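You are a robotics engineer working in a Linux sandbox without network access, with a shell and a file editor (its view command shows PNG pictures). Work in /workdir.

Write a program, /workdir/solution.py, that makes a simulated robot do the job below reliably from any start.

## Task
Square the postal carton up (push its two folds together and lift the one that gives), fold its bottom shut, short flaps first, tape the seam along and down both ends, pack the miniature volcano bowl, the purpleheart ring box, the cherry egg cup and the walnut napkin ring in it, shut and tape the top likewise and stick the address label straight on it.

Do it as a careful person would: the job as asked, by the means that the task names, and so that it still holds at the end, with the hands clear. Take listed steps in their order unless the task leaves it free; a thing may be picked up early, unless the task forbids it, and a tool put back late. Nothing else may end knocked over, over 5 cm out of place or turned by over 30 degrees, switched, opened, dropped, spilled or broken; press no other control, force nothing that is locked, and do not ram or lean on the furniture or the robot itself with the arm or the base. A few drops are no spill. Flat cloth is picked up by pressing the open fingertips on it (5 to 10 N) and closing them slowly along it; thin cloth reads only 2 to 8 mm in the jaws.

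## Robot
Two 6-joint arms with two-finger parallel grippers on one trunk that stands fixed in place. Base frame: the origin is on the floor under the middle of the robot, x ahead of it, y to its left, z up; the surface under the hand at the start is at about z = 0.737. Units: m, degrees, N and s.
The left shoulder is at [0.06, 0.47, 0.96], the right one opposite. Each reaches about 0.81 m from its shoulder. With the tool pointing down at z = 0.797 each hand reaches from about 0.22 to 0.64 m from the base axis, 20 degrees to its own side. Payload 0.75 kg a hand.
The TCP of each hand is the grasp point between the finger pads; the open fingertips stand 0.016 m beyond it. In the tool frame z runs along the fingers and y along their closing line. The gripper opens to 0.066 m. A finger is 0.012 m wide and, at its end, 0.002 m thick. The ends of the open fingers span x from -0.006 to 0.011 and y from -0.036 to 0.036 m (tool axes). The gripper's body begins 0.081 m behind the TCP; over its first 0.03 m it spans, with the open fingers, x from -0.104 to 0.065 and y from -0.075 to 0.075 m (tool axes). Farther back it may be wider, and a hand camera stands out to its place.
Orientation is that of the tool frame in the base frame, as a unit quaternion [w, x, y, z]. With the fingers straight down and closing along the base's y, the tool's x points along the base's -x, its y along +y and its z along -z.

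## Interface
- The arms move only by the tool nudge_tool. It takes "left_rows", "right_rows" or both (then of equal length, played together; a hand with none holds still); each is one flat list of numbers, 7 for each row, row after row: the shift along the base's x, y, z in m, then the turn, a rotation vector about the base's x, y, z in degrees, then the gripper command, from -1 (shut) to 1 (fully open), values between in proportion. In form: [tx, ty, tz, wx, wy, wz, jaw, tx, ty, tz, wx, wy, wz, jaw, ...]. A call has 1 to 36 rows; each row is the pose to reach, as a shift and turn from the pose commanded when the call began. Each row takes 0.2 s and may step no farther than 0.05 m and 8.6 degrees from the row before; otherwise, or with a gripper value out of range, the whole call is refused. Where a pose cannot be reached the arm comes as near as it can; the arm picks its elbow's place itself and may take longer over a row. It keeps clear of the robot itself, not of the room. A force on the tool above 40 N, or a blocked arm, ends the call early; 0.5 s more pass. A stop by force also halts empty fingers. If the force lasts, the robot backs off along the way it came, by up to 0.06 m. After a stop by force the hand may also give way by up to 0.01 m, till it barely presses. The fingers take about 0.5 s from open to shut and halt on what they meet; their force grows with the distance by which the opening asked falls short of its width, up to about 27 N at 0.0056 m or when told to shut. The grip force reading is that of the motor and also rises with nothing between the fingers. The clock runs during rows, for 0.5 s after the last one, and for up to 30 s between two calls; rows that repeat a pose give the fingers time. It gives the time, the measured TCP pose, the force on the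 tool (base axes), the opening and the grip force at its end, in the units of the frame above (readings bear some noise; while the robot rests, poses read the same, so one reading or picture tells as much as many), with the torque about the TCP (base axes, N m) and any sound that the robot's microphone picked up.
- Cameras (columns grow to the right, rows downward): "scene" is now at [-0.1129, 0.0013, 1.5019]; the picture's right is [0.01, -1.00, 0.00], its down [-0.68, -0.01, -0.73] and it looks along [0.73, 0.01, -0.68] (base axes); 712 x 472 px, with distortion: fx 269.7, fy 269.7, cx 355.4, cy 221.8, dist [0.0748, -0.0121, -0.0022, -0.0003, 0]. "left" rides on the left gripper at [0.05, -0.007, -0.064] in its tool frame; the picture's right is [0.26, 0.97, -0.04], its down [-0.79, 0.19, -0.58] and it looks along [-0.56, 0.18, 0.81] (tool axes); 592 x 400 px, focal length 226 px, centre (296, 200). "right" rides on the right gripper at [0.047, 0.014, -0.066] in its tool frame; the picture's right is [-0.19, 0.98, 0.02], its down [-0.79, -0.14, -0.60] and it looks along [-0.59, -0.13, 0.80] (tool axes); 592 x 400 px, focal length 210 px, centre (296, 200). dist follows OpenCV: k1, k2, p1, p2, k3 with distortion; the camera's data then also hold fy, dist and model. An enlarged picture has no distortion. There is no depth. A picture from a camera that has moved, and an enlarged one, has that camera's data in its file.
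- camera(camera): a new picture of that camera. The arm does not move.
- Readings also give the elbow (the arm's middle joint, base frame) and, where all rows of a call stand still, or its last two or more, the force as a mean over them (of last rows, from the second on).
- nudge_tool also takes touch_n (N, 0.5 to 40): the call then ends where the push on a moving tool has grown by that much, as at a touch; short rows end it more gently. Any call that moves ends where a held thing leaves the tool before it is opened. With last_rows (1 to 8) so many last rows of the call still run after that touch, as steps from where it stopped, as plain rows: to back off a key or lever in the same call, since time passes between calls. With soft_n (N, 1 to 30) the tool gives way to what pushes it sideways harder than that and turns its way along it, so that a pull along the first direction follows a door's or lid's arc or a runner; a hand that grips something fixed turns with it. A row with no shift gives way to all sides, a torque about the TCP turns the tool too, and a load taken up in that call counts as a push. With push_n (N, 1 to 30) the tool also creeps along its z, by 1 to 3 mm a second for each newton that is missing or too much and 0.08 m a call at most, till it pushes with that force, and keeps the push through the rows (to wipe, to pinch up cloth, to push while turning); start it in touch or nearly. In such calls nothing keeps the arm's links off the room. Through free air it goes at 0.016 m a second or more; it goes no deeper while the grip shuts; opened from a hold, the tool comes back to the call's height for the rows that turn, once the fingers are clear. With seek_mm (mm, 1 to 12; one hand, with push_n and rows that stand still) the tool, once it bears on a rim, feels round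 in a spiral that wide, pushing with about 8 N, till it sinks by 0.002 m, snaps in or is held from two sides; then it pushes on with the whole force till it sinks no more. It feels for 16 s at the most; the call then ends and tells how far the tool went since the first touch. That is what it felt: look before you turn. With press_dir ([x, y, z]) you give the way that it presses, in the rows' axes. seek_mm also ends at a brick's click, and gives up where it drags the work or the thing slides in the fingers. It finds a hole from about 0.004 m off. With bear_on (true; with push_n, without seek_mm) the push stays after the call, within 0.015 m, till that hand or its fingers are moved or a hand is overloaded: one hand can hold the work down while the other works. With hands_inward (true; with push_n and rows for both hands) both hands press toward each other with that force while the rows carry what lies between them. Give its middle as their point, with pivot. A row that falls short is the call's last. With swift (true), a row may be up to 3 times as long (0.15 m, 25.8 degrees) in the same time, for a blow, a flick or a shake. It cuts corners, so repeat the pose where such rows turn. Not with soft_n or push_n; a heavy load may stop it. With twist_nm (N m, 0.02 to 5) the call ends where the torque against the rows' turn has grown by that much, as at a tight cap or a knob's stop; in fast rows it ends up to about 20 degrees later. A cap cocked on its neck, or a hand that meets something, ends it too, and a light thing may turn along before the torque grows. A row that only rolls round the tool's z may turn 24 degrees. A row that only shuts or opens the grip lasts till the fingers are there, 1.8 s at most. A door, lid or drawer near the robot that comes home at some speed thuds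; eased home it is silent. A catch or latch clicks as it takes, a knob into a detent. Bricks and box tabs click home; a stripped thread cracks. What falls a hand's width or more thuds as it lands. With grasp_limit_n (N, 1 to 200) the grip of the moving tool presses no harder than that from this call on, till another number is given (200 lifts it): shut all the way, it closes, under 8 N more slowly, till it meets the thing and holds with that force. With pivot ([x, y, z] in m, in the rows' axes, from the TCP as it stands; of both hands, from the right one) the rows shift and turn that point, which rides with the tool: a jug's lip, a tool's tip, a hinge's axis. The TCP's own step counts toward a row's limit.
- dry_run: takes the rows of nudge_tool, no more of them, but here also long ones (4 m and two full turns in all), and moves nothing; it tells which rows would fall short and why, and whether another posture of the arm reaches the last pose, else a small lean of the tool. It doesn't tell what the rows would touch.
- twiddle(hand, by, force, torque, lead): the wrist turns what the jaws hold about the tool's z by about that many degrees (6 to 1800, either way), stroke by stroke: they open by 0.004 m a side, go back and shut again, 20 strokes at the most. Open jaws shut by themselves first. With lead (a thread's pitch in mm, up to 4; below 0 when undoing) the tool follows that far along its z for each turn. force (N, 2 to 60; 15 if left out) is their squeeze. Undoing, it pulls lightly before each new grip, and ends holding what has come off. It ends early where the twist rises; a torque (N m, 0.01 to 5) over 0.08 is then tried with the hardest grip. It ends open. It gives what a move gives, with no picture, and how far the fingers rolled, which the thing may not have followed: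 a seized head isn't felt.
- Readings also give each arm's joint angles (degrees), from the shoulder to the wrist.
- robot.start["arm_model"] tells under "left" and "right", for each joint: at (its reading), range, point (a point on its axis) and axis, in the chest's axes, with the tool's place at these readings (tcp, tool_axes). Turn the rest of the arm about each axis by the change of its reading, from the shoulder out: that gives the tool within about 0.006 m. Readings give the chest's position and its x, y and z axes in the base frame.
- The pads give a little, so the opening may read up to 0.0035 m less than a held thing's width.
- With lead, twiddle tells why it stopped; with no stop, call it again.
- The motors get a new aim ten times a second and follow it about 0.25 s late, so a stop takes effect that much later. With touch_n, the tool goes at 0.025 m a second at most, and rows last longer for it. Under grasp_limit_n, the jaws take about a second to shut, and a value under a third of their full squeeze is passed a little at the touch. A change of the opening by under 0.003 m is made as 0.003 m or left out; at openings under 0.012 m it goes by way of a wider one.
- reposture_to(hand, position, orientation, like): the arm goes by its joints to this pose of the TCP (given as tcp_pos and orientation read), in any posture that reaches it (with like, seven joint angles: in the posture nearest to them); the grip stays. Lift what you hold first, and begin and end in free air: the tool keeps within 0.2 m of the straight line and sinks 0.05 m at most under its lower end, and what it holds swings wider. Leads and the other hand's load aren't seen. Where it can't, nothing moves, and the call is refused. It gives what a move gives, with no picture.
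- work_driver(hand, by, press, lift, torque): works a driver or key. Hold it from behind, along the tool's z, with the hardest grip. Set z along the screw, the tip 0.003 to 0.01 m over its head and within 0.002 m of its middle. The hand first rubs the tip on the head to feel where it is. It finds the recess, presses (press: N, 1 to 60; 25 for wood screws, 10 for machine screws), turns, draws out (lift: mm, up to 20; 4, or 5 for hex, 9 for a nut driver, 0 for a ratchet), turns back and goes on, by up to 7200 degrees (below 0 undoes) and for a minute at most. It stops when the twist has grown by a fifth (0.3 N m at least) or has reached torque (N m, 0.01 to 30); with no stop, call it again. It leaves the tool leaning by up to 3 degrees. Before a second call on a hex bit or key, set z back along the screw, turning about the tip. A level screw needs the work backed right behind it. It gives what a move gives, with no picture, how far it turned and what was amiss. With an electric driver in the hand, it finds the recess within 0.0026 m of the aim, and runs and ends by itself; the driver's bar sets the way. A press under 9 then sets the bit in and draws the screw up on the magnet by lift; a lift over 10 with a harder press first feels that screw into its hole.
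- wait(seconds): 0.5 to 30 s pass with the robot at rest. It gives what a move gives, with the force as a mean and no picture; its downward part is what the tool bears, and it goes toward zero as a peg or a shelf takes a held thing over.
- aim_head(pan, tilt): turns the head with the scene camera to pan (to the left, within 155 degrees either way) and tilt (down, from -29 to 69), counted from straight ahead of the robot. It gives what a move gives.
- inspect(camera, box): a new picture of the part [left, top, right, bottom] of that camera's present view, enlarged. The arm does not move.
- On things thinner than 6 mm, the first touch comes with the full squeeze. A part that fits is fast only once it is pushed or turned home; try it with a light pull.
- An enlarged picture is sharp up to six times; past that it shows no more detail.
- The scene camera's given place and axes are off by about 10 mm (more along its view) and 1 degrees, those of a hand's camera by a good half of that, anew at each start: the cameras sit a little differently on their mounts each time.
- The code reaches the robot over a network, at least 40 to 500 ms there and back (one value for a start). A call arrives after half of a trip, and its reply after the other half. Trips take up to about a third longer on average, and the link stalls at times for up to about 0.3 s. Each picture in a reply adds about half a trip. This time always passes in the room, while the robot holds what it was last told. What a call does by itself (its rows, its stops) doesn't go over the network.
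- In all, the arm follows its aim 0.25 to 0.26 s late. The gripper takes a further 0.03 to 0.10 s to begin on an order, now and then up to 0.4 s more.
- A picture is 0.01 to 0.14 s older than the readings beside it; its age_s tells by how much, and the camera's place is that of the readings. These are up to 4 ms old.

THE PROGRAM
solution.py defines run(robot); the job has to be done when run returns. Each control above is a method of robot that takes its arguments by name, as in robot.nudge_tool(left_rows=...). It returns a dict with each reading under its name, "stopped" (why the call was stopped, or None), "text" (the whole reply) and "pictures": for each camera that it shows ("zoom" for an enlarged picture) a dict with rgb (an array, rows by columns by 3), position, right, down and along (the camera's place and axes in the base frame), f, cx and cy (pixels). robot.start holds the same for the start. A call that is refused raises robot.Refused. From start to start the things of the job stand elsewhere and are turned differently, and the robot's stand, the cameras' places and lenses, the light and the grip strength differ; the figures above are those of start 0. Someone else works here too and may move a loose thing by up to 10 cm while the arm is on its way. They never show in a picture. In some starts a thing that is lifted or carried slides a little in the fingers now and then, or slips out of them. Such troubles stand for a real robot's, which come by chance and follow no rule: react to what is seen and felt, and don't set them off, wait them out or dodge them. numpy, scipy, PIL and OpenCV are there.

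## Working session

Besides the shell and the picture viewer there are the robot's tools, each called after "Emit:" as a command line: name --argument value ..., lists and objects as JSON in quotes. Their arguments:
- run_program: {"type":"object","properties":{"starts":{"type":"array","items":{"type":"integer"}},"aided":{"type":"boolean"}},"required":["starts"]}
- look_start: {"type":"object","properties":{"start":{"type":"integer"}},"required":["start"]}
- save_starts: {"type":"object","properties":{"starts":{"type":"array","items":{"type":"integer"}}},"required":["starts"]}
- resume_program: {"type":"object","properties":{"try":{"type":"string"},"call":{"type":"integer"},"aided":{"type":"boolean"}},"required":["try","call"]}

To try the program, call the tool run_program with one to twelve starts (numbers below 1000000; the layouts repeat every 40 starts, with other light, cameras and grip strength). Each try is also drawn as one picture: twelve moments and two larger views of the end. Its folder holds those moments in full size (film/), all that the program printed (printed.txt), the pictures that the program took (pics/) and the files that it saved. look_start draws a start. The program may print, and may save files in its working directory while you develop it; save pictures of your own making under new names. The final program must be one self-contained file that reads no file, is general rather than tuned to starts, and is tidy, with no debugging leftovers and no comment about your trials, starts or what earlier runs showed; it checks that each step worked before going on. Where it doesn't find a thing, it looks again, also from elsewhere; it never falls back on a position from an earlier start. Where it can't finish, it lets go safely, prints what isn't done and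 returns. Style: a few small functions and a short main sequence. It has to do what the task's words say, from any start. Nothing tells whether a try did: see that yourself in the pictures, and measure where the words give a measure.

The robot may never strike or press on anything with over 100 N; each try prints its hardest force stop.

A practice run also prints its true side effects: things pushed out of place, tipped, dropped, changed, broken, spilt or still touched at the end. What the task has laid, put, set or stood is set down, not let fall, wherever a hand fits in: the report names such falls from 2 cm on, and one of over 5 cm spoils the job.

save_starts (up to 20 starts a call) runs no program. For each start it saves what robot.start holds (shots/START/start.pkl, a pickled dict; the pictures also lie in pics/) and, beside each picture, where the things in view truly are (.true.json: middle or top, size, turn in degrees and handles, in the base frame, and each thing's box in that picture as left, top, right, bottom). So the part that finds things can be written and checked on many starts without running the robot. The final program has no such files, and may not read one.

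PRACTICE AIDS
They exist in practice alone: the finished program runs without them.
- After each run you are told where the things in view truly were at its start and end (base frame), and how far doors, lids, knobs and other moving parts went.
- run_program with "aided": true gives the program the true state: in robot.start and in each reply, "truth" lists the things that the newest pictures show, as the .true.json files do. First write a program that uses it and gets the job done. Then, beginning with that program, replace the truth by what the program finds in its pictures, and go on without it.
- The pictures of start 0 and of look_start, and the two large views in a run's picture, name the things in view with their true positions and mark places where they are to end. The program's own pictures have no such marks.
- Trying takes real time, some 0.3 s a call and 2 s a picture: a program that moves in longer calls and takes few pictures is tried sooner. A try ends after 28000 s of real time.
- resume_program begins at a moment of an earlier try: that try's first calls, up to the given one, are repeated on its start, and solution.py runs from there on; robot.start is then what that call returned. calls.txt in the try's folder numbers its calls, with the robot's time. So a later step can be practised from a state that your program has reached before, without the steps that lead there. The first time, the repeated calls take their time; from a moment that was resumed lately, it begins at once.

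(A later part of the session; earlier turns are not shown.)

Emit:
run_program --starts '[424,425,426,427,428,429,430,431,432,433,434,435]'

```text
start 424: the program ran to its end; ended at 1324 s after 693 calls; force stops 0; side effects: none; picture: runs/125_start424/film.png
truly, at the start (base frame, m): postal carton middle [0.425, -0.081, 0.742], turned -86.0 degrees; miniature volcano bowl middle [0.297, 0.186, 0.752], turned -162.0 degrees; postal carton inside top [0.381, -0.085, 0.819], turned -86.0 degrees; purpleheart ring box middle [0.415, 0.087, 0.761], turned -84.0 degrees; cherry egg cup middle [0.39, 0.168, 0.762], turned 65.0 degrees; walnut napkin ring middle [0.315, 0.06, 0.757], turned -36.0 degrees; address label middle [0.53, 0.127, 0.816], turned -86.0 degrees; red hex key middle [0.519, 0.274, 0.798], turned -88.0 degrees; jaw screw middle [0.373, 0.268, 0.775], turned -178.0 degrees; jaw screw middle [0.419, 0.27, 0.775], turned -178.0 degrees; jaw screw middle [0.328, 0.266, 0.775], turned -178.0 degrees; jaw screw middle [0.465, 0.272, 0.775], turned -178.0 degrees; screw rack middle [0.419, 0.27, 0.759], turned -88.0 degrees; label feeder middle [0.556, 0.129, 0.778], turned -86.0 degrees; postal carton left wall middle [0.423, -0.051, 0.749], turned to 2.0 degrees (shut 90.0, open 0.0); postal carton left bottom flap middle [0.338, -0.058, 0.749], turned to 0.0 degrees (shut 90.0, open 0.0)
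truly, at the end (base frame, m): postal carton middle [0.443, -0.028, 0.793], turned -18.0 degrees; miniature volcano bowl middle [0.393, -0.057, 0.759], turned -63.0 degrees; postal carton inside top [0.419, -0.101, 0.748], turned -18.0 degrees; purpleheart ring box middle [0.456, -0.07, 0.767], turned -135.0 degrees; cherry egg cup middle [0.398, -0.126, 0.767], turned -159.0 degrees; walnut napkin ring middle [0.458, -0.151, 0.764], turned -119.0 degrees; address label middle [0.431, -0.077, 0.846], turned -107.0 degrees; dovetail jaw middle [0.235, 0.504, 0.754], turned 43.0 degrees; jaw screw middle [0.328, 0.266, 0.775], turned -178.0 degrees; jaw screw middle [0.373, 0.268, 0.775], turned -178.0 degrees; dovetail jaw middle [0.249, 0.607, 0.754], turned 62.0 degrees; jaw screw middle [0.419, 0.27, 0.775], turned -178.0 degrees; red hex key middle [0.519, 0.274, 0.798], turned -88.0 degrees; dovetail jaw middle [0.375, 0.632, 0.754], turned 145.0 degrees; screw rack middle [0.419, 0.27, 0.759], turned -88.0 degrees; jaw screw middle [0.465, 0.272, 0.775], turned -178.0 degrees
truly, parts that move: postal carton left wall turns from 90 (shut) to 0 (open) degrees: 2 at the start, 2 to 135 on the way, 88.9 at the end; postal carton left bottom flap turns from 90 (shut) to 0 (open) degrees: 0 at the start, 0 to 154.5 on the way, 89.7 at the end; postal carton left top flap turns from 90 (shut) to 0 (open) degrees: 0 at the start, 0 to 150.6 on the way, 89.9 at the end; postal carton front top flap turns from 90 (shut) to 0 (open) degrees: 0 at the start, -35.7 to 90.3 on the way, 90.2 at the end; postal carton front bottom flap turns from 90 (shut) to 0 (open) degrees: 0 at the start, -1.4 to 90.4 on the way, 90 at the end; postal carton back wall turns from 90 (shut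) to 0 (open) degrees: 178 at the start, 45 to 178 on the way, 91.1 at the end; postal carton back top flap turns from 90 (shut) to 0 (open) degrees: 0 at the start, -41.5 to 90.3 on the way, 90.1 at the end; postal carton back bottom flap turns from 90 (shut) to 0 (open) degrees: 0 at the start, -12 to 90.3 on the way, 90 at the end
The carton is packed, taped and labelled.

start 425: the program ran to its end; ended at 1698 s after 782 calls; force stops 0; side effects: none; picture: runs/125_start425/film.png
truly, at the start (base frame, m): postal carton middle [0.381, 0.011, 0.75], turned -80.0 degrees; miniature volcano bowl middle [0.296, 0.233, 0.758], turned 178.0 degrees; postal carton inside top [0.337, 0.003, 0.827], turned -80.0 degrees; purpleheart ring box middle [0.404, 0.201, 0.768], turned -165.0 degrees; cherry egg cup middle [0.262, 0.13, 0.769], turned -73.0 degrees; walnut napkin ring middle [0.36, 0.257, 0.765], turned -106.0 degrees; address label middle [0.517, 0.225, 0.823], turned -99.0 degrees; jaw screw middle [0.324, 0.348, 0.782], turned -158.0 degrees; jaw screw middle [0.367, 0.365, 0.782], turned -158.0 degrees; red hex key middle [0.503, 0.419, 0.805], turned -68.0 degrees; jaw screw middle [0.41, 0.382, 0.782], turned -158.0 degrees; jaw screw middle [0.453, 0.399, 0.782], turned -158.0 degrees; screw rack middle [0.41, 0.382, 0.767], turned -68.0 degrees; postal carton front bottom flap middle [0.294, -0.005, 0.75], turned to 0.0 degrees (shut 90.0, open 0.0); postal carton left bottom flap middle [0.292, 0.026, 0.756], turned to 0.0 degrees (shut 90.0, open 0.0); postal carton back bottom flap middle [0.32, -0.152, 0.759], turned to 0.0 degrees (shut 90.0, open 0.0)
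truly, at the end (base frame, m): postal carton middle [0.428, -0.06, 0.801], turned -21.0 degrees; miniature volcano bowl middle [0.377, -0.087, 0.765], turned -92.0 degrees; purpleheart ring box middle [0.432, -0.107, 0.773], turned 169.0 degrees; walnut napkin ring middle [0.436, -0.186, 0.772], turned 83.0 degrees; address label middle [0.413, -0.106, 0.853], turned -110.0 degrees; jaw screw middle [0.324, 0.348, 0.782], turned -158.0 degrees; jaw screw middle [0.367, 0.365, 0.782], turned -158.0 degrees; jaw screw middle [0.41, 0.382, 0.782], turned -158.0 degrees; red hex key middle [0.503, 0.419, 0.805], turned -68.0 degrees; jaw screw middle [0.453, 0.399, 0.782], turned -158.0 degrees; screw rack middle [0.41, 0.382, 0.767], turned -68.0 degrees; dovetail jaw middle [0.333, 0.628, 0.762], turned 124.0 degrees; dovetail jaw middle [0.225, 0.624, 0.762], turned -33.0 degrees; dovetail jaw middle [0.402, 0.689, 0.762], turned 54.0 degrees; dovetail jaw middle [0.248, 0.706, 0.762], turned 108.0 degrees; red tape gun middle [0.512, -0.349, 0.777], turned -7.0 degrees
truly, parts that move: postal carton front bottom flap turns from 90 (shut) to 0 (open) degrees: 0 at the start, -1.5 to 90.5 on the way, 90 at the end; postal carton left bottom flap turns from 90 (shut) to 0 (open) degrees: 0 at the start, 0 to 153.1 on the way, 89.7 at the end; postal carton back bottom flap turns from 90 (shut) to 0 (open) degrees: 0 at the start, -11.3 to 90.5 on the way, 90 at the end; postal carton left wall turns from 90 (shut) to 0 (open) degrees: 2 at the start, 2 to 135 on the way, 88.9 at the end; postal carton left top flap turns from 90 (shut) to 0 (open) degrees: 0 at the start, 0 to 153.2 on the way, 90 at the end; postal carton front top flap turns from 90 (shut) to 0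 (open) degrees: 0 at the start, -40 to 90.3 on the way, 90.3 at the end; postal carton back top flap turns from 90 (shut) to 0 (open) degrees: 0 at the start, -46.6 to 90.3 on the way, 90.2 at the end; postal carton back wall turns from 90 (shut) to 0 (open) degrees: 178 at the start, 45 to 178 on the way, 91.1 at the end
The carton is packed, taped and labelled.

start 426: the program ran to its end; ended at 1277 s after 668 calls; force stops 0; side effects: none; picture: runs/125_start426/film.png
truly, at the start (base frame, m): postal carton middle [0.372, -0.2, 0.743], turned -97.0 degrees; miniature volcano bowl middle [0.455, -0.019, 0.752], turned 62.0 degrees; postal carton inside top [0.328, -0.194, 0.82], turned -97.0 degrees; purpleheart ring box middle [0.402, 0.1, 0.762], turned -109.0 degrees; cherry egg cup middle [0.306, 0.032, 0.762], turned -10.0 degrees; walnut napkin ring middle [0.34, 0.105, 0.757], turned -75.0 degrees; address label middle [0.58, 0.0, 0.816], turned -122.0 degrees; jaw screw middle [0.409, 0.218, 0.775], turned 155.0 degrees; jaw screw middle [0.45, 0.199, 0.775], turned 155.0 degrees; jaw screw middle [0.492, 0.179, 0.775], turned 155.0 degrees; red hex key middle [0.583, 0.137, 0.798], turned -115.0 degrees; screw rack middle [0.492, 0.179, 0.76], turned -115.0 degrees; postal carton back wall middle [0.353, -0.348, 0.752], turned to 178.0 degrees (shut 90.0, open 0.0); postal carton back top flap middle [0.441, -0.36, 0.752], turned to 0.0 degrees (shut 90.0, open 0.0); postal carton back bottom flap middle [0.265, -0.337, 0.752], turned to 0.0 degrees (shut 90.0, open 0.0); postal carton left wall middle [0.376, -0.17, 0.749], turned to 2.0 degrees (shut 90.0, open 0.0)
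truly, at the end (base frame, m): postal carton middle [0.429, -0.024, 0.794], turned -18.0 degrees; miniature volcano bowl middle [0.378, -0.052, 0.759], turned 92.0 degrees; postal carton inside top [0.405, -0.096, 0.749], turned -18.0 degrees; purpleheart ring box middle [0.44, -0.068, 0.768], turned -127.0 degrees; cherry egg cup middle [0.386, -0.118, 0.767], turned 127.0 degrees; walnut napkin ring middle [0.442, -0.153, 0.764], turned 135.0 degrees; address label middle [0.417, -0.07, 0.846], turned -106.0 degrees; dovetail jaw middle [0.367, 0.469, 0.755], turned 22.0 degrees; dovetail jaw middle [0.358, 0.35, 0.755], turned -10.0 degrees; dovetail jaw middle [0.492, 0.56, 0.755], turned 140.0 degrees; jaw screw middle [0.409, 0.218, 0.775], turned 155.0 degrees; red tape gun middle [0.46, -0.547, 0.77], turned 31.0 degrees; dovetail jaw middle [0.553, 0.515, 0.755], turned 72.0 degrees; jaw screw middle [0.45, 0.199, 0.775], turned 155.0 degrees; postal carton back top flap middle [0.396, -0.134, 0.844], turned to 90.2 degrees (shut 90.0, open 0.0); jaw screw middle [0.492, 0.179, 0.775], turned 155.0 degrees
truly, parts that move: postal carton back wall turns from 90 (shut) to 0 (open) degrees: 178 at the start, 45 to 178 on the way, 91.1 at the end; postal carton back top flap turns from 90 (shut) to 0 (open) degrees: 0 at the start, -44.6 to 90.3 on the way, 90.2 at the end; postal carton back bottom flap turns from 90 (shut) to 0 (open) degrees: 0 at the start, -11.5 to 90.4 on the way, 90 at the end; postal carton left wall turns from 90 (shut) to 0 (open) degrees: 2 at the start, 2 to 135 on the way, 88.9 at the end; postal carton left top flap turns from 90 (shut) to 0 (open) degrees: 0 at the start, 0 to 150.9 on the way, 89.9 at the end; postal carton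 front top flap turns from 90 (shut) to 0 (open) degrees: 0 at the start, -43.1 to 90.3 on the way, 90.2 at the end; postal carton left bottom flap turns from 90 (shut) to 0 (open) degrees: 0 at the start, 0 to 154.4 on the way, 89.7 at the end; postal carton front bottom flap turns from 90 (shut) to 0 (open) degrees: 0 at the start, -0.6 to 90.4 on the way, 90 at the end
The carton is packed, taped and labelled.

start 427: the program ran to its end; ended at 1436 s after 706 calls; force stops 0; side effects: none; picture: runs/125_start427/film.png
truly, at the start (base frame, m): postal carton middle [0.42, -0.103, 0.734], turned -95.0 degrees; miniature volcano bowl middle [0.348, 0.106, 0.743], turned -146.0 degrees; postal carton inside top [0.375, -0.1, 0.811], turned -95.0 degrees; purpleheart ring box middle [0.434, 0.042, 0.754], turned -15.0 degrees; cherry egg cup middle [0.304, 0.237, 0.754], turned -153.0 degrees; walnut napkin ring middle [0.399, 0.216, 0.749], turned 86.0 degrees; address label middle [0.581, 0.118, 0.807], turned -111.0 degrees; red hex key middle [0.566, 0.254, 0.789], turned -119.0 degrees; jaw screw middle [0.438, 0.325, 0.766], turned 151.0 degrees; jaw screw middle [0.479, 0.303, 0.766], turned 151.0 degrees; jaw screw middle [0.398, 0.348, 0.766], turned 151.0 degrees; jaw screw middle [0.519, 0.28, 0.766], turned 151.0 degrees; screw rack middle [0.479, 0.303, 0.751], turned -119.0 degrees; postal carton left bottom flap middle [0.338, -0.067, 0.741], turned to 0.0 degrees (shut 90.0, open 0.0); postal carton front bottom flap middle [0.331, -0.096, 0.734], turned to 0.0 degrees (shut 90.0, open 0.0); postal carton left wall middle [0.422, -0.073, 0.741], turned to 2.0 degrees (shut 90.0, open 0.0)
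truly, at the end (base frame, m): postal carton middle [0.435, -0.053, 0.785], turned -21.0 degrees; miniature volcano bowl middle [0.381, -0.077, 0.75], turned -74.0 degrees; postal carton inside top [0.407, -0.125, 0.74], turned -21.0 degrees; purpleheart ring box middle [0.436, -0.101, 0.759], turned -49.0 degrees; cherry egg cup middle [0.39, -0.141, 0.757], turned -23.0 degrees; walnut napkin ring middle [0.44, -0.172, 0.756], turned -55.0 degrees; address label middle [0.42, -0.096, 0.837], turned -111.0 degrees; jaw screw middle [0.398, 0.348, 0.766], turned 151.0 degrees; jaw screw middle [0.438, 0.325, 0.766], turned 151.0 degrees; dovetail jaw middle [0.332, 0.598, 0.746], turned -19.0 degrees; jaw screw middle [0.479, 0.303, 0.766], turned 151.0 degrees; screw rack middle [0.479, 0.303, 0.751], turned -119.0 degrees; red tape gun middle [0.442, -0.446, 0.761], turned 8.0 degrees; dovetail jaw middle [0.452, 0.615, 0.746], turned 58.0 degrees; dovetail jaw middle [0.313, 0.673, 0.746], turned 95.0 degrees; jaw screw middle [0.519, 0.28, 0.766], turned 151.0 degrees
truly, parts that move: postal carton left bottom flap turns from 90 (shut) to 0 (open) degrees: 0 at the start, 0 to 154.9 on the way, 89.7 at the end; postal carton front bottom flap turns from 90 (shut) to 0 (open) degrees: 0 at the start, -1.5 to 90.5 on the way, 90 at the end; postal carton left wall turns from 90 (shut) to 0 (open) degrees: 2 at the start, 2 to 135 on the way, 89.2 at the end; postal carton left top flap turns from 90 (shut) to 0 (open) degrees: 0 at the start, 0 to 152.6 on the way, 90 at the end; postal carton front top flap turns from 90 (shut) to 0 (open) degrees: 0 at the start, -34.4 to 90.3 on the way, 90.3 at the end; postal carton back wall turns from 90 (shut) to 0 (open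) degrees: 178 at the start, 45 to 178 on the way, 90.8 at the end; postal carton back top flap turns from 90 (shut) to 0 (open) degrees: 0 at the start, -48 to 90.3 on the way, 90.2 at the end; postal carton back bottom flap turns from 90 (shut) to 0 (open) degrees: 0 at the start, -15.6 to 90.5 on the way, 90 at the end
The carton is packed, taped and labelled.

start 428: the program ran to its end; ended at 1387 s after 697 calls; force stops 0; side effects: none; picture: runs/125_start428/film.png
truly, at the start (base frame, m): postal carton middle [0.38, -0.021, 0.742], turned -87.0 degrees; miniature volcano bowl middle [0.284, 0.175, 0.75], turned 37.0 degrees; postal carton inside top [0.335, -0.023, 0.819], turned -87.0 degrees; purpleheart ring box middle [0.649, 0.099, 0.76], turned 5.0 degrees; cherry egg cup middle [0.365, 0.213, 0.762], turned 164.0 degrees; walnut napkin ring middle [0.398, 0.282, 0.755], turned -82.0 degrees; address label middle [0.563, 0.239, 0.815], turned -112.0 degrees; postal carton back wall middle [0.388, -0.17, 0.751], turned to 178.0 degrees (shut 90.0, open 0.0); postal carton left wall middle [0.378, 0.01, 0.748], turned to 2.0 degrees (shut 90.0, open 0.0); postal carton back bottom flap middle [0.299, -0.175, 0.751], turned to 0.0 degrees (shut 90.0, open 0.0); postal carton front bottom flap middle [0.291, -0.025, 0.742], turned to 0.0 degrees (shut 90.0, open 0.0); postal carton left bottom flap middle [0.293, 0.005, 0.748], turned to 0.0 degrees (shut 90.0, open 0.0); red hex key middle [0.523, 0.385, 0.797], turned -92.0 degrees; jaw screw middle [0.378, 0.39, 0.774], turned 178.0 degrees; jaw screw middle [0.332, 0.392, 0.774], turned 178.0 degrees; jaw screw middle [0.424, 0.389, 0.774], turned 178.0 degrees
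truly, at the end (base frame, m): postal carton middle [0.433, -0.025, 0.793], turned -16.0 degrees; miniature volcano bowl middle [0.386, -0.059, 0.758], turned 94.0 degrees; postal carton inside top [0.413, -0.099, 0.748], turned -16.0 degrees; cherry egg cup middle [0.398, -0.123, 0.765], turned -52.0 degrees; walnut napkin ring middle [0.455, -0.148, 0.763], turned 131.0 degrees; address label middle [0.422, -0.072, 0.845], turned -105.0 degrees; jaw screw middle [0.332, 0.392, 0.774], turned 178.0 degrees; jaw screw middle [0.378, 0.39, 0.774], turned 178.0 degrees; jaw screw middle [0.424, 0.389, 0.774], turned 178.0 degrees; red hex key middle [0.523, 0.385, 0.797], turned -92.0 degrees; screw rack middle [0.424, 0.389, 0.759], turned -92.0 degrees; jaw screw middle [0.469, 0.387, 0.774], turned 178.0 degrees; dovetail jaw middle [0.309, 0.592, 0.754], turned 10.0 degrees; red tape gun middle [0.479, -0.371, 0.769], turned 38.0 degrees; dovetail jaw middle [0.456, 0.666, 0.754], turned 86.0 degrees; postal carton back top flap middle [0.406, -0.137, 0.843], turned to 90.2 degrees (shut 90.0, open 0.0)
truly, parts that move: postal carton back wall turns from 90 (shut) to 0 (open) degrees: 178 at the start, 45 to 178 on the way, 91.7 at the end; postal carton left wall turns from 90 (shut) to 0 (open) degrees: 2 at the start, 2 to 135 on the way, 88.3 at the end; postal carton back bottom flap turns from 90 (shut) to 0 (open) degrees: 0 at the start, -11.4 to 90.5 on the way, 90 at the end; postal carton front bottom flap turns from 90 (shut) to 0 (open) degrees: 0 at the start, -0.6 to 90.5 on the way, 90 at the end; postal carton left bottom flap turns from 90 (shut) to 0 (open) degrees: 0 at the start, 0 to 155 on the way, 89.7 at the end; postal carton left top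 flap turns from 90 (shut) to 0 (open) degrees: 0 at the start, 0 to 153.1 on the way, 90 at the end; postal carton front top flap turns from 90 (shut) to 0 (open) degrees: 0 at the start, -40.3 to 90.3 on the way, 90.3 at the end; postal carton back top flap turns from 90 (shut) to 0 (open) degrees: 0 at the start, -45 to 90.3 on the way, 90.2 at the end
The carton is packed, taped and labelled.

start 429: the program ran to its end; ended at 1530 s after 681 calls; force stops 0; side effects: none; picture: runs/125_start429/film.png
truly, at the start (base frame, m): postal carton middle [0.378, -0.197, 0.737], turned -66.0 degrees; miniature volcano bowl middle [0.305, 0.05, 0.745], turned 159.0 degrees; postal carton inside top [0.337, -0.215, 0.814], turned -66.0 degrees; purpleheart ring box middle [0.302, -0.039, 0.756], turned 15.0 degrees; cherry egg cup middle [0.426, 0.004, 0.757], turned 81.0 degrees; walnut napkin ring middle [0.446, 0.082, 0.752], turned -117.0 degrees; address label middle [0.554, 0.014, 0.81], turned -98.0 degrees; postal carton back wall middle [0.438, -0.334, 0.746], turned to 178.0 degrees (shut 90.0, open 0.0); postal carton back top flap middle [0.519, -0.299, 0.746], turned to 0.0 degrees (shut 90.0, open 0.0); postal carton back bottom flap middle [0.356, -0.37, 0.746], turned to 0.0 degrees (shut 90.0, open 0.0); jaw screw middle [0.374, 0.173, 0.769], turned -172.0 degrees; red tape gun middle [0.481, -0.546, 0.764], turned 49.0 degrees; jaw screw middle [0.42, 0.18, 0.769], turned -172.0 degrees; postal carton left wall middle [0.366, -0.169, 0.744], turned to 2.0 degrees (shut 90.0, open 0.0); postal carton front top flap middle [0.459, -0.161, 0.737], turned to 0.0 degrees (shut 90.0, open 0.0); postal carton front bottom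 flap middle [0.297, -0.232, 0.737], turned to 0.0 degrees (shut 90.0, open 0.0)
truly, at the end (base frame, m): postal carton middle [0.428, -0.027, 0.788], turned -15.0 degrees; miniature volcano bowl middle [0.377, -0.06, 0.752], turned -81.0 degrees; postal carton inside top [0.408, -0.101, 0.743], turned -15.0 degrees; purpleheart ring box middle [0.437, -0.071, 0.762], turned 29.0 degrees; cherry egg cup middle [0.393, -0.119, 0.761], turned -82.0 degrees; walnut napkin ring middle [0.445, -0.144, 0.759], turned 98.0 degrees; address label middle [0.413, -0.08, 0.84], turned -103.0 degrees; dovetail jaw middle [0.383, 0.531, 0.749], turned 133.0 degrees; dovetail jaw middle [0.391, 0.357, 0.749], turned 24.0 degrees; dovetail jaw middle [0.482, 0.441, 0.749], turned 113.0 degrees; red tape gun middle [0.472, -0.549, 0.764], turned 49.0 degrees; jaw screw middle [0.374, 0.173, 0.769], turned -172.0 degrees; jaw screw middle [0.42, 0.18, 0.769], turned -172.0 degrees; jaw screw middle [0.465, 0.187, 0.769], turned -172.0 degrees; red hex key middle [0.564, 0.201, 0.792], turned -82.0 degrees; screw rack middle [0.465, 0.187, 0.754], turned -82.0 degrees
truly, parts that move: postal carton back wall turns from 90 (shut) to 0 (open) degrees: 178 at the start, 45 to 178 on the way, 90.9 at the end; postal carton back top flap turns from 90 (shut) to 0 (open) degrees: 0 at the start, -44.3 to 90.3 on the way, 90.1 at the end; postal carton back bottom flap turns from 90 (shut) to 0 (open) degrees: 0 at the start, -15.4 to 90.5 on the way, 90 at the end; postal carton left wall turns from 90 (shut) to 0 (open) degrees: 2 at the start, 2 to 135 on the way, 89.1 at the end; postal carton front top flap turns from 90 (shut) to 0 (open) degrees: 0 at the start, -30.5 to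 90.3 on the way, 90.3 at the end; postal carton front bottom flap turns from 90 (shut) to 0 (open) degrees: 0 at the start, -1.4 to 90.5 on the way, 90 at the end; postal carton left top flap turns from 90 (shut) to 0 (open) degrees: 0 at the start, 0 to 153.9 on the way, 90 at the end; postal carton left bottom flap turns from 90 (shut) to 0 (open) degrees: 0 at the start, 0 to 150.3 on the way, 89.7 at the end
The carton is packed, taped and labelled.

start 430: the program ran to its end; ended at 1485 s after 676 calls; force stops 0; side effects: none; picture: runs/125_start430/film.png
truly, at the start (base frame, m): postal carton middle [0.46, -0.128, 0.747], turned -71.0 degrees; miniature volcano bowl middle [0.33, 0.091, 0.756], turned -70.0 degrees; postal carton inside top [0.418, -0.143, 0.824], turned -71.0 degrees; purpleheart ring box middle [0.308, -0.025, 0.766], turned -57.0 degrees; cherry egg cup middle [0.401, 0.138, 0.767], turned 81.0 degrees; walnut napkin ring middle [0.465, 0.08, 0.762], turned 94.0 degrees; address label middle [0.606, 0.092, 0.821], turned -58.0 degrees; jaw screw middle [0.352, 0.271, 0.779], turned -173.0 degrees; jaw screw middle [0.398, 0.276, 0.779], turned -173.0 degrees; postal carton left bottom flap middle [0.37, -0.127, 0.754], turned to 0.0 degrees (shut 90.0, open 0.0); postal carton front bottom flap middle [0.376, -0.157, 0.747], turned to 0.0 degrees (shut 90.0, open 0.0); postal carton left wall middle [0.45, -0.1, 0.754], turned to 2.0 degrees (shut 90.0, open 0.0); screw rack middle [0.443, 0.282, 0.764], turned -83.0 degrees; red hex key middle [0.543, 0.293, 0.802], turned -83.0 degrees; postal carton back bottom flap middle [0.424, -0.299, 0.756], turned to 0.0 degrees (shut 90.0, open 0.0); postal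 carton back wall middle [0.508, -0.27, 0.756], turned to 178.0 degrees (shut 90.0, open 0.0)
truly, at the end (base frame, m): postal carton middle [0.427, -0.044, 0.798], turned -20.0 degrees; miniature volcano bowl middle [0.376, -0.075, 0.763], turned -86.0 degrees; postal carton inside top [0.401, -0.116, 0.753], turned -20.0 degrees; purpleheart ring box middle [0.432, -0.09, 0.772], turned -70.0 degrees; cherry egg cup middle [0.38, -0.14, 0.771], turned -147.0 degrees; walnut napkin ring middle [0.439, -0.17, 0.77], turned -59.0 degrees; address label middle [0.43, -0.099, 0.85], turned -112.0 degrees; dovetail jaw middle [0.358, 0.448, 0.759], turned 45.0 degrees; jaw screw middle [0.352, 0.271, 0.779], turned -173.0 degrees; dovetail jaw middle [0.343, 0.605, 0.759], turned 86.0 degrees; jaw screw middle [0.398, 0.276, 0.779], turned -173.0 degrees; dovetail jaw middle [0.443, 0.561, 0.759], turned 68.0 degrees; red hex key middle [0.543, 0.293, 0.802], turned -83.0 degrees; screw rack middle [0.443, 0.282, 0.764], turned -83.0 degrees; red tape gun middle [0.491, -0.449, 0.774], turned 7.0 degrees; postal carton back top flap middle [0.39, -0.153, 0.848], turned to 90.1 degrees (shut 90.0, open 0.0)
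truly, parts that move: postal carton left bottom flap turns from 90 (shut) to 0 (open) degrees: 0 at the start, 0 to 156.5 on the way, 89.7 at the end; postal carton front bottom flap turns from 90 (shut) to 0 (open) degrees: 0 at the start, -0.4 to 90.5 on the way, 90 at the end; postal carton left wall turns from 90 (shut) to 0 (open) degrees: 2 at the start, 2 to 135 on the way, 88.9 at the end; postal carton back bottom flap turns from 90 (shut) to 0 (open) degrees: 0 at the start, -11.7 to 90.5 on the way, 90 at the end; postal carton back wall turns from 90 (shut) to 0 (open) degrees: 178 at the start, 45 to 178 on the way, 91.1 at the end; postal carton left top flap turns from 90 (shut) to 0 (open) degrees: 0 at the start, 0 to 152 on the way, 90 at the end; postal carton front top flap turns from 90 (shut) to 0 (open) degrees: 0 at the start, -37.9 to 90.3 on the way, 90.3 at the end; postal carton back top flap turns from 90 (shut) to 0 (open) degrees: 0 at the start, -46 to 90.3 on the way, 90.1 at the end
The carton is packed, taped and labelled.

start 431: the program ran to its end; ended at 1419 s after 713 calls; force stops 1, the hardest at 43 N; side effects: none; picture: runs/125_start431/film.png
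truly, at the start (base frame, m): postal carton middle [0.377, -0.206, 0.735], turned -94.0 degrees; miniature volcano bowl middle [0.301, 0.039, 0.744], turned -71.0 degrees; postal carton inside top [0.333, -0.203, 0.811], turned -94.0 degrees; purpleheart ring box middle [0.28, -0.045, 0.753], turned -91.0 degrees; cherry egg cup middle [0.411, 0.037, 0.752], turned -131.0 degrees; walnut napkin ring middle [0.345, -0.027, 0.748], turned -82.0 degrees; address label middle [0.512, -0.016, 0.808], turned -94.0 degrees; jaw screw middle [0.37, 0.13, 0.767], turned -170.0 degrees; jaw screw middle [0.416, 0.138, 0.767], turned -170.0 degrees; jaw screw middle [0.461, 0.146, 0.767], turned -170.0 degrees; label feeder middle [0.538, -0.018, 0.77], turned -94.0 degrees; screw rack middle [0.461, 0.146, 0.751], turned -80.0 degrees; postal carton left wall middle [0.379, -0.176, 0.741], turned to 2.0 degrees (shut 90.0, open 0.0); postal carton back top flap middle [0.454, -0.362, 0.744], turned to 0.0 degrees (shut 90.0, open 0.0); postal carton left bottom flap middle [0.295, -0.17, 0.741], turned to 0.0 degrees (shut 90.0, open 0.0); red hex key middle [0.559, 0.164, 0.79], turned -80.0 degrees
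truly, at the end (base frame, m): postal carton middle [0.425, -0.061, 0.785], turned -19.0 degrees; miniature volcano bowl middle [0.375, -0.096, 0.751], turned -70.0 degrees; postal carton inside top [0.4, -0.134, 0.741], turned -19.0 degrees; purpleheart ring box middle [0.431, -0.108, 0.759], turned -161.0 degrees; cherry egg cup middle [0.381, -0.157, 0.757], turned 23.0 degrees; walnut napkin ring middle [0.438, -0.185, 0.756], turned 14.0 degrees; address label middle [0.41, -0.11, 0.838], turned -107.0 degrees; dovetail jaw middle [0.323, 0.475, 0.746], turned 87.0 degrees; dovetail jaw middle [0.367, 0.42, 0.746], turned -13.0 degrees; dovetail jaw middle [0.454, 0.52, 0.746], turned 110.0 degrees; red tape gun middle [0.374, -0.566, 0.762], turned 16.0 degrees; dovetail jaw middle [0.556, 0.459, 0.746], turned 57.0 degrees; postal carton back top flap middle [0.391, -0.172, 0.836], turned to 90.1 degrees (shut 90.0, open 0.0); jaw screw middle [0.37, 0.13, 0.767], turned -170.0 degrees; postal carton back wall middle [0.378, -0.208, 0.785], turned to 91.2 degrees (shut 90.0, open 0.0); postal carton right top flap middle [0.466, -0.157, 0.832], turned to 89.8 degrees (shut 90.0, open 0.0)
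truly, parts that move: postal carton left wall turns from 90 (shut) to 0 (open) degrees: 2 at the start, 2 to 135 on the way, 88.8 at the end; postal carton back top flap turns from 90 (shut) to 0 (open) degrees: 0 at the start, -46.2 to 90.3 on the way, 90.1 at the end; postal carton left bottom flap turns from 90 (shut) to 0 (open) degrees: 0 at the start, 0 to 154.1 on the way, 89.7 at the end; postal carton back wall turns from 90 (shut) to 0 (open) degrees: 178 at the start, 45 to 178 on the way, 91.2 at the end; postal carton back bottom flap turns from 90 (shut) to 0 (open) degrees: 0 at the start, -14.3 to 90.5 on the way, 90 at the end; postal carton left top flap turns from 90 (shut) to 0 (open) degrees: 0 at the start, 0 to 153.7 on the way, 90.3 at the end; postal carton front top flap turns from 90 (shut) to 0 (open) degrees: 0 at the start, -37.9 to 90.3 on the way, 90 at the end; postal carton front bottom flap turns from 90 (shut) to 0 (open) degrees: 0 at the start, -1.5 to 90.5 on the way, 90 at the end
The carton is packed, taped and labelled.

start 432: the program ran to its end; ended at 431 s after 288 calls; force stops 0; side effects: none; picture: runs/125_start432/film.png
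truly, at the start (base frame, m): postal carton middle [0.387, -0.12, 0.736], turned -85.0 degrees; miniature volcano bowl middle [0.354, 0.169, 0.744], turned 24.0 degrees; postal carton inside top [0.343, -0.124, 0.813], turned -85.0 degrees; purpleheart ring box middle [0.426, 0.078, 0.755], turned -48.0 degrees; cherry egg cup middle [0.573, -0.07, 0.753], turned 69.0 degrees; walnut napkin ring middle [0.308, 0.082, 0.751], turned -1.0 degrees; address label middle [0.549, 0.115, 0.809], turned -99.0 degrees; jaw screw middle [0.343, 0.271, 0.768], turned -177.0 degrees; jaw screw middle [0.389, 0.273, 0.768], turned -177.0 degrees; postal carton back wall middle [0.401, -0.269, 0.745], turned to 178.0 degrees (shut 90.0, open 0.0); postal carton back bottom flap middle [0.312, -0.277, 0.745], turned to 0.0 degrees (shut 90.0, open 0.0); red hex key middle [0.534, 0.282, 0.791], turned -87.0 degrees; screw rack middle [0.435, 0.276, 0.753], turned -87.0 degrees; postal carton left wall middle [0.385, -0.09, 0.743], turned to 2.0 degrees (shut 90.0, open 0.0); postal carton front bottom flap middle [0.299, -0.128, 0.736], turned to 0.0 degrees (shut 90.0, open 0.0); postal carton left bottom flap middle [0.3, -0.098, 0.743], turned to 0.0 degrees (shut 90.0, open 0.0)
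truly, at the end (base frame, m): postal carton middle [0.387, -0.12, 0.736], turned -85.0 degrees; miniature volcano bowl middle [0.354, 0.169, 0.744], turned 24.0 degrees; postal carton inside top [0.343, -0.124, 0.813], turned -85.0 degrees; purpleheart ring box middle [0.423, 0.145, 0.755], turned -49.0 degrees; cherry egg cup middle [0.578, -0.061, 0.753], turned 67.0 degrees; walnut napkin ring middle [0.279, 0.223, 0.751], turned -2.0 degrees; address label middle [0.549, 0.115, 0.809], turned -99.0 degrees; dovetail jaw middle [0.28, 0.531, 0.748], turned 25.0 degrees; jaw screw middle [0.343, 0.271, 0.768], turned -177.0 degrees; dovetail jaw middle [0.404, 0.546, 0.748], turned 51.0 degrees; jaw screw middle [0.389, 0.273, 0.768], turned -177.0 degrees; dovetail jaw middle [0.308, 0.607, 0.748], turned 47.0 degrees; red hex key middle [0.534, 0.282, 0.791], turned -87.0 degrees; screw rack middle [0.435, 0.276, 0.753], turned -87.0 degrees; red tape gun middle [0.452, -0.437, 0.763], turned -30.0 degrees; dovetail jaw middle [0.491, 0.632, 0.748], turned 90.0 degrees
truly, parts that move: postal carton back wall turns from 90 (shut) to 0 (open) degrees: 178 at the start, 178 to 178 on the way, 178 at the end; postal carton back bottom flap turns from 90 (shut) to 0 (open) degrees: 0 at the start, 0 to 0.2 on the way, 0.2 at the end; postal carton left wall turns from 90 (shut) to 0 (open) degrees: 2 at the start, 2 to 2 on the way, 2 at the end; postal carton front bottom flap turns from 90 (shut) to 0 (open) degrees: 0 at the start, 0 to 0 on the way, 0 at the end; postal carton left bottom flap turns from 90 (shut) to 0 (open) degrees: 0 at the start, 0 to 0 on the way, 0 at the end; postal carton left top flap turns from 90 (shut) to 0 (open) degrees: 0 at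 the start, 0 to 0 on the way, 0 at the end; postal carton front top flap turns from 90 (shut) to 0 (open) degrees: 0 at the start, 0 to 0 on the way, 0 at the end; postal carton back top flap turns from 90 (shut) to 0 (open) degrees: 0 at the start, 0 to 0 on the way, 0 at the end
Stopped, as the egg cup is out of reach. Not done: squaring the carton up; standing it on end; folding the short bottom flaps; folding the long bottom flaps; taping the bottom; putting the tape gun back; turning it over; spreading the top flaps; packing thing 1; packing thing 2; packing thing 3; packing thing 4; folding the short top flaps; folding the long top flaps; taping the top; laying the label on; pressing it on straight; putting the tape gun back

start 433: the program ran to its end; ended at 1258 s after 684 calls; force stops 0; side effects: none; picture: runs/125_start433/film.png
truly, at the start (base frame, m): postal carton middle [0.393, -0.13, 0.75], turned -91.0 degrees; miniature volcano bowl middle [0.33, 0.234, 0.759], turned 82.0 degrees; postal carton inside top [0.348, -0.129, 0.827], turned -91.0 degrees; purpleheart ring box middle [0.464, 0.083, 0.768], turned -94.0 degrees; cherry egg cup middle [0.438, 0.19, 0.768], turned -106.0 degrees; walnut napkin ring middle [0.401, 0.093, 0.764], turned -101.0 degrees; address label middle [0.634, 0.105, 0.823], turned -111.0 degrees; postal carton left bottom flap middle [0.308, -0.098, 0.756], turned to 0.0 degrees (shut 90.0, open 0.0); postal carton left wall middle [0.393, -0.1, 0.756], turned to 2.0 degrees (shut 90.0, open 0.0); postal carton front bottom flap middle [0.304, -0.128, 0.75], turned to 0.0 degrees (shut 90.0, open 0.0); postal carton left top flap middle [0.478, -0.102, 0.756], turned to 0.0 degrees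 (shut 90.0, open 0.0); postal carton front top flap middle [0.482, -0.132, 0.75], turned to 0.0 degrees (shut 90.0, open 0.0); postal carton back bottom flap middle [0.3, -0.278, 0.759], turned to 0.0 degrees (shut 90.0, open 0.0); postal carton back wall middle [0.389, -0.28, 0.759], turned to 178.0 degrees (shut 90.0, open 0.0); postal carton back top flap middle [0.478, -0.282, 0.759], turned to 0.0 degrees (shut 90.0, open 0.0); screw rack middle [0.507, 0.288, 0.767], turned -92.0 degrees
truly, at the end (base frame, m): postal carton middle [0.433, -0.022, 0.8], turned -17.0 degrees; miniature volcano bowl middle [0.385, -0.049, 0.766], turned 98.0 degrees; postal carton inside top [0.41, -0.095, 0.756], turned -17.0 degrees; purpleheart ring box middle [0.442, -0.062, 0.774], turned -112.0 degrees; cherry egg cup middle [0.388, -0.119, 0.774], turned 41.0 degrees; walnut napkin ring middle [0.449, -0.144, 0.771], turned 116.0 degrees; address label middle [0.422, -0.068, 0.853], turned -106.0 degrees; dovetail jaw middle [0.437, 0.486, 0.762], turned -47.0 degrees; dovetail jaw middle [0.454, 0.575, 0.762], turned 28.0 degrees; screw rack middle [0.507, 0.288, 0.767], turned -92.0 degrees; red tape gun middle [0.544, -0.447, 0.777], turned 18.0 degrees; red hex key middle [0.607, 0.285, 0.805], turned -92.0 degrees; dovetail jaw middle [0.53, 0.637, 0.762], turned 77.0 degrees; postal carton back top flap middle [0.401, -0.133, 0.851], turned to 90.2 degrees (shut 90.0, open 0.0); postal carton back wall middle [0.389, -0.169, 0.801], turned to 91.1 degrees (shut 90.0, open 0.0); postal carton right top flap middle [0.477, -0.117, 0.847], turned to 90.0 degrees (shut 90.0, open 0.0)
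truly, parts that move: postal carton left bottom flap turns from 90 (shut) to 0 (open) degrees: 0 at the start, 0 to 157.8 on the way, 89.7 at the end; postal carton left wall turns from 90 (shut) to 0 (open) degrees: 2 at the start, 2 to 135 on the way, 88.9 at the end; postal carton front bottom flap turns from 90 (shut) to 0 (open) degrees: 0 at the start, -0.8 to 90.5 on the way, 90 at the end; postal carton left top flap turns from 90 (shut) to 0 (open) degrees: 0 at the start, 0 to 156 on the way, 91.4 at the end; postal carton front top flap turns from 90 (shut) to 0 (open) degrees: 0 at the start, -36 to 90.4 on the way, 90.3 at the end; postal carton back bottom flap turns from 90 (shut) to 0 (open) degrees: 0 at the start, -9.1 to 90.5 on the way, 90 at the end; postal carton back wall turns from 90 (shut) to 0 (open) degrees: 178 at the start, 45 to 178 on the way, 91.1 at the end; postal carton back top flap turns from 90 (shut) to 0 (open) degrees: 0 at the start, -43.1 to 90.4 on the way, 90.2 at the end
The carton is packed, taped and labelled.

start 434: the program ran to its end; ended at 1305 s after 674 calls; force stops 0; side effects: none; picture: runs/125_start434/film.png
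truly, at the start (base frame, m): postal carton middle [0.466, -0.022, 0.733], turned -86.0 degrees; miniature volcano bowl middle [0.312, 0.231, 0.741], turned -6.0 degrees; postal carton inside top [0.422, -0.025, 0.809], turned -86.0 degrees; purpleheart ring box middle [0.437, 0.229, 0.752], turned -38.0 degrees; cherry egg cup middle [0.321, 0.1, 0.75], turned 165.0 degrees; walnut napkin ring middle [0.469, 0.133, 0.747], turned 71.0 degrees; address label middle [0.574, 0.185, 0.806], turned -86.0 degrees; jaw screw middle [0.416, 0.317, 0.765], turned -161.0 degrees; jaw screw middle [0.46, 0.331, 0.765], turned -161.0 degrees; jaw screw middle [0.503, 0.346, 0.765], turned -161.0 degrees; postal carton back bottom flap middle [0.387, -0.177, 0.742], turned to 0.0 degrees (shut 90.0, open 0.0); red hex key middle [0.598, 0.378, 0.788], turned -71.0 degrees; postal carton front bottom flap middle [0.378, -0.028, 0.733], turned to 0.0 degrees (shut 90.0, open 0.0); screw rack middle [0.503, 0.346, 0.749], turned -71.0 degrees; jaw screw middle [0.547, 0.361, 0.765], turned -161.0 degrees; postal carton left bottom flap middle [0.38, 0.003, 0.739], turned to 0.0 degrees (shut 90.0, open 0.0)
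truly, at the end (base frame, m): postal carton middle [0.418, -0.033, 0.783], turned -15.0 degrees; miniature volcano bowl middle [0.369, -0.073, 0.748], turned 111.0 degrees; purpleheart ring box middle [0.427, -0.077, 0.758], turned -57.0 degrees; cherry egg cup middle [0.382, -0.13, 0.755], turned -75.0 degrees; walnut napkin ring middle [0.437, -0.157, 0.754], turned -42.0 degrees; address label middle [0.408, -0.081, 0.836], turned -104.0 degrees; dovetail jaw middle [0.381, 0.524, 0.744], turned 11.0 degrees; jaw screw middle [0.416, 0.317, 0.765], turned -161.0 degrees; jaw screw middle [0.46, 0.331, 0.765], turned -161.0 degrees; jaw screw middle [0.503, 0.346, 0.765], turned -161.0 degrees; screw rack middle [0.503, 0.346, 0.749], turned -71.0 degrees; red hex key middle [0.598, 0.378, 0.788], turned -71.0 degrees; jaw screw middle [0.547, 0.361, 0.765], turned -161.0 degrees; dovetail jaw middle [0.328, 0.69, 0.744], turned 71.0 degrees; red tape gun middle [0.496, -0.372, 0.76], turned 42.0 degrees; dovetail jaw middle [0.434, 0.714, 0.744], turned 143.0 degrees
truly, parts that move: postal carton back bottom flap turns from 90 (shut) to 0 (open) degrees: 0 at the start, -15.1 to 90.5 on the way, 90 at the end; postal carton front bottom flap turns from 90 (shut) to 0 (open) degrees: 0 at the start, -1.4 to 90.4 on the way, 90 at the end; postal carton left bottom flap turns from 90 (shut) to 0 (open) degrees: 0 at the start, 0 to 152.8 on the way, 89.7 at the end; postal carton left wall turns from 90 (shut) to 0 (open) degrees: 2 at the start, 2 to 135 on the way, 88.8 at the end; postal carton left top flap turns from 90 (shut) to 0 (open) degrees: 0 at the start, 0 to 154.1 on the way, 90 at the end; postal carton back wall turns from 90 (shut) to 0 (open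) degrees: 178 at the start, 45 to 178 on the way, 91.2 at the end; postal carton front top flap turns from 90 (shut) to 0 (open) degrees: 0 at the start, -34.8 to 90.3 on the way, 90.3 at the end; postal carton back top flap turns from 90 (shut) to 0 (open) degrees: 0 at the start, -42 to 90.3 on the way, 90.2 at the end
The carton is packed, taped and labelled.

start 435: the program ran to its end; ended at 1443 s after 749 calls; force stops 1, the hardest at 40 N; side effects: none; picture: runs/125_start435/film.png
truly, at the start (base frame, m): postal carton middle [0.379, -0.138, 0.737], turned -82.0 degrees; miniature volcano bowl middle [0.486, 0.12, 0.746], turned 51.0 degrees; postal carton inside top [0.334, -0.144, 0.813], turned -82.0 degrees; purpleheart ring box middle [0.399, 0.055, 0.754], turned 91.0 degrees; cherry egg cup middle [0.318, 0.171, 0.755], turned 85.0 degrees; walnut napkin ring middle [0.47, 0.049, 0.751], turned -162.0 degrees; address label middle [0.62, 0.034, 0.81], turned -68.0 degrees; postal carton back wall middle [0.399, -0.287, 0.746], turned to 178.0 degrees (shut 90.0, open 0.0); postal carton left wall middle [0.375, -0.108, 0.743], turned to 2.0 degrees (shut 90.0, open 0.0); postal carton back bottom flap middle [0.311, -0.299, 0.746], turned to 0.0 degrees (shut 90.0, open 0.0); postal carton front bottom flap middle [0.291, -0.15, 0.737], turned to 0.0 degrees (shut 90.0, open 0.0); postal carton left bottom flap middle [0.29, -0.12, 0.743], turned to 0.0 degrees (shut 90.0, open 0.0); postal carton back top flap middle [0.487, -0.275, 0.746], turned to 0.0 degrees (shut 90.0, open 0.0); postal carton front top flap middle [0.467, -0.126, 0.737], turned to 0.0 degrees (shut 90.0, open 0.0); postal carton left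 top flap middle [0.459, -0.097, 0.743], turned to 0.0 degrees (shut 90.0, open 0.0); red tape gun middle [0.425, -0.46, 0.764], turned 18.0 degrees
truly, at the end (base frame, m): postal carton middle [0.447, -0.042, 0.787], turned -18.0 degrees; miniature volcano bowl middle [0.396, -0.073, 0.753], turned 94.0 degrees; postal carton inside top [0.423, -0.115, 0.743], turned -18.0 degrees; purpleheart ring box middle [0.459, -0.083, 0.76], turned 65.0 degrees; cherry egg cup middle [0.403, -0.138, 0.76], turned -120.0 degrees; walnut napkin ring middle [0.463, -0.161, 0.758], turned 36.0 degrees; address label middle [0.453, -0.096, 0.84], turned -108.0 degrees; dovetail jaw middle [0.448, 0.438, 0.748], turned 9.0 degrees; dovetail jaw middle [0.403, 0.61, 0.748], turned 114.0 degrees; red tape gun middle [0.416, -0.463, 0.764], turned 17.0 degrees; dovetail jaw middle [0.529, 0.553, 0.748], turned 65.0 degrees; screw rack middle [0.51, 0.276, 0.753], turned -122.0 degrees; postal carton back top flap middle [0.413, -0.152, 0.838], turned to 90.2 degrees (shut 90.0, open 0.0); postal carton back wall middle [0.401, -0.189, 0.787], turned to 91.0 degrees (shut 90.0, open 0.0); red hex key middle [0.595, 0.223, 0.792], turned -122.0 degrees; postal carton right top flap middle [0.489, -0.137, 0.834], turned to 90.0 degrees (shut 90.0, open 0.0)
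truly, parts that move: postal carton back wall turns from 90 (shut) to 0 (open) degrees: 178 at the start, 45 to 178 on the way, 91 at the end; postal carton left wall turns from 90 (shut) to 0 (open) degrees: 2 at the start, 2 to 135 on the way, 89 at the end; postal carton back bottom flap turns from 90 (shut) to 0 (open) degrees: 0 at the start, -11.6 to 90.5 on the way, 90 at the end; postal carton front bottom flap turns from 90 (shut) to 0 (open) degrees: 0 at the start, 0 to 90.5 on the way, 90 at the end; postal carton left bottom flap turns from 90 (shut) to 0 (open) degrees: 0 at the start, 0 to 152.2 on the way, 89.7 at the end; postal carton back top flap turns from 90 (shut) to 0 (open) degrees: 0 at the start, -43.8 to 90.3 on the way, 90.2 at the end; postal carton front top flap turns from 90 (shut) to 0 (open) degrees: 0 at the start, -38.7 to 90.3 on the way, 90.3 at the end; postal carton left top flap turns from 90 (shut) to 0 (open) degrees: 0 at the start, 0 to 152.7 on the way, 90.1 at the end
The carton is packed, taped and labelled.
```

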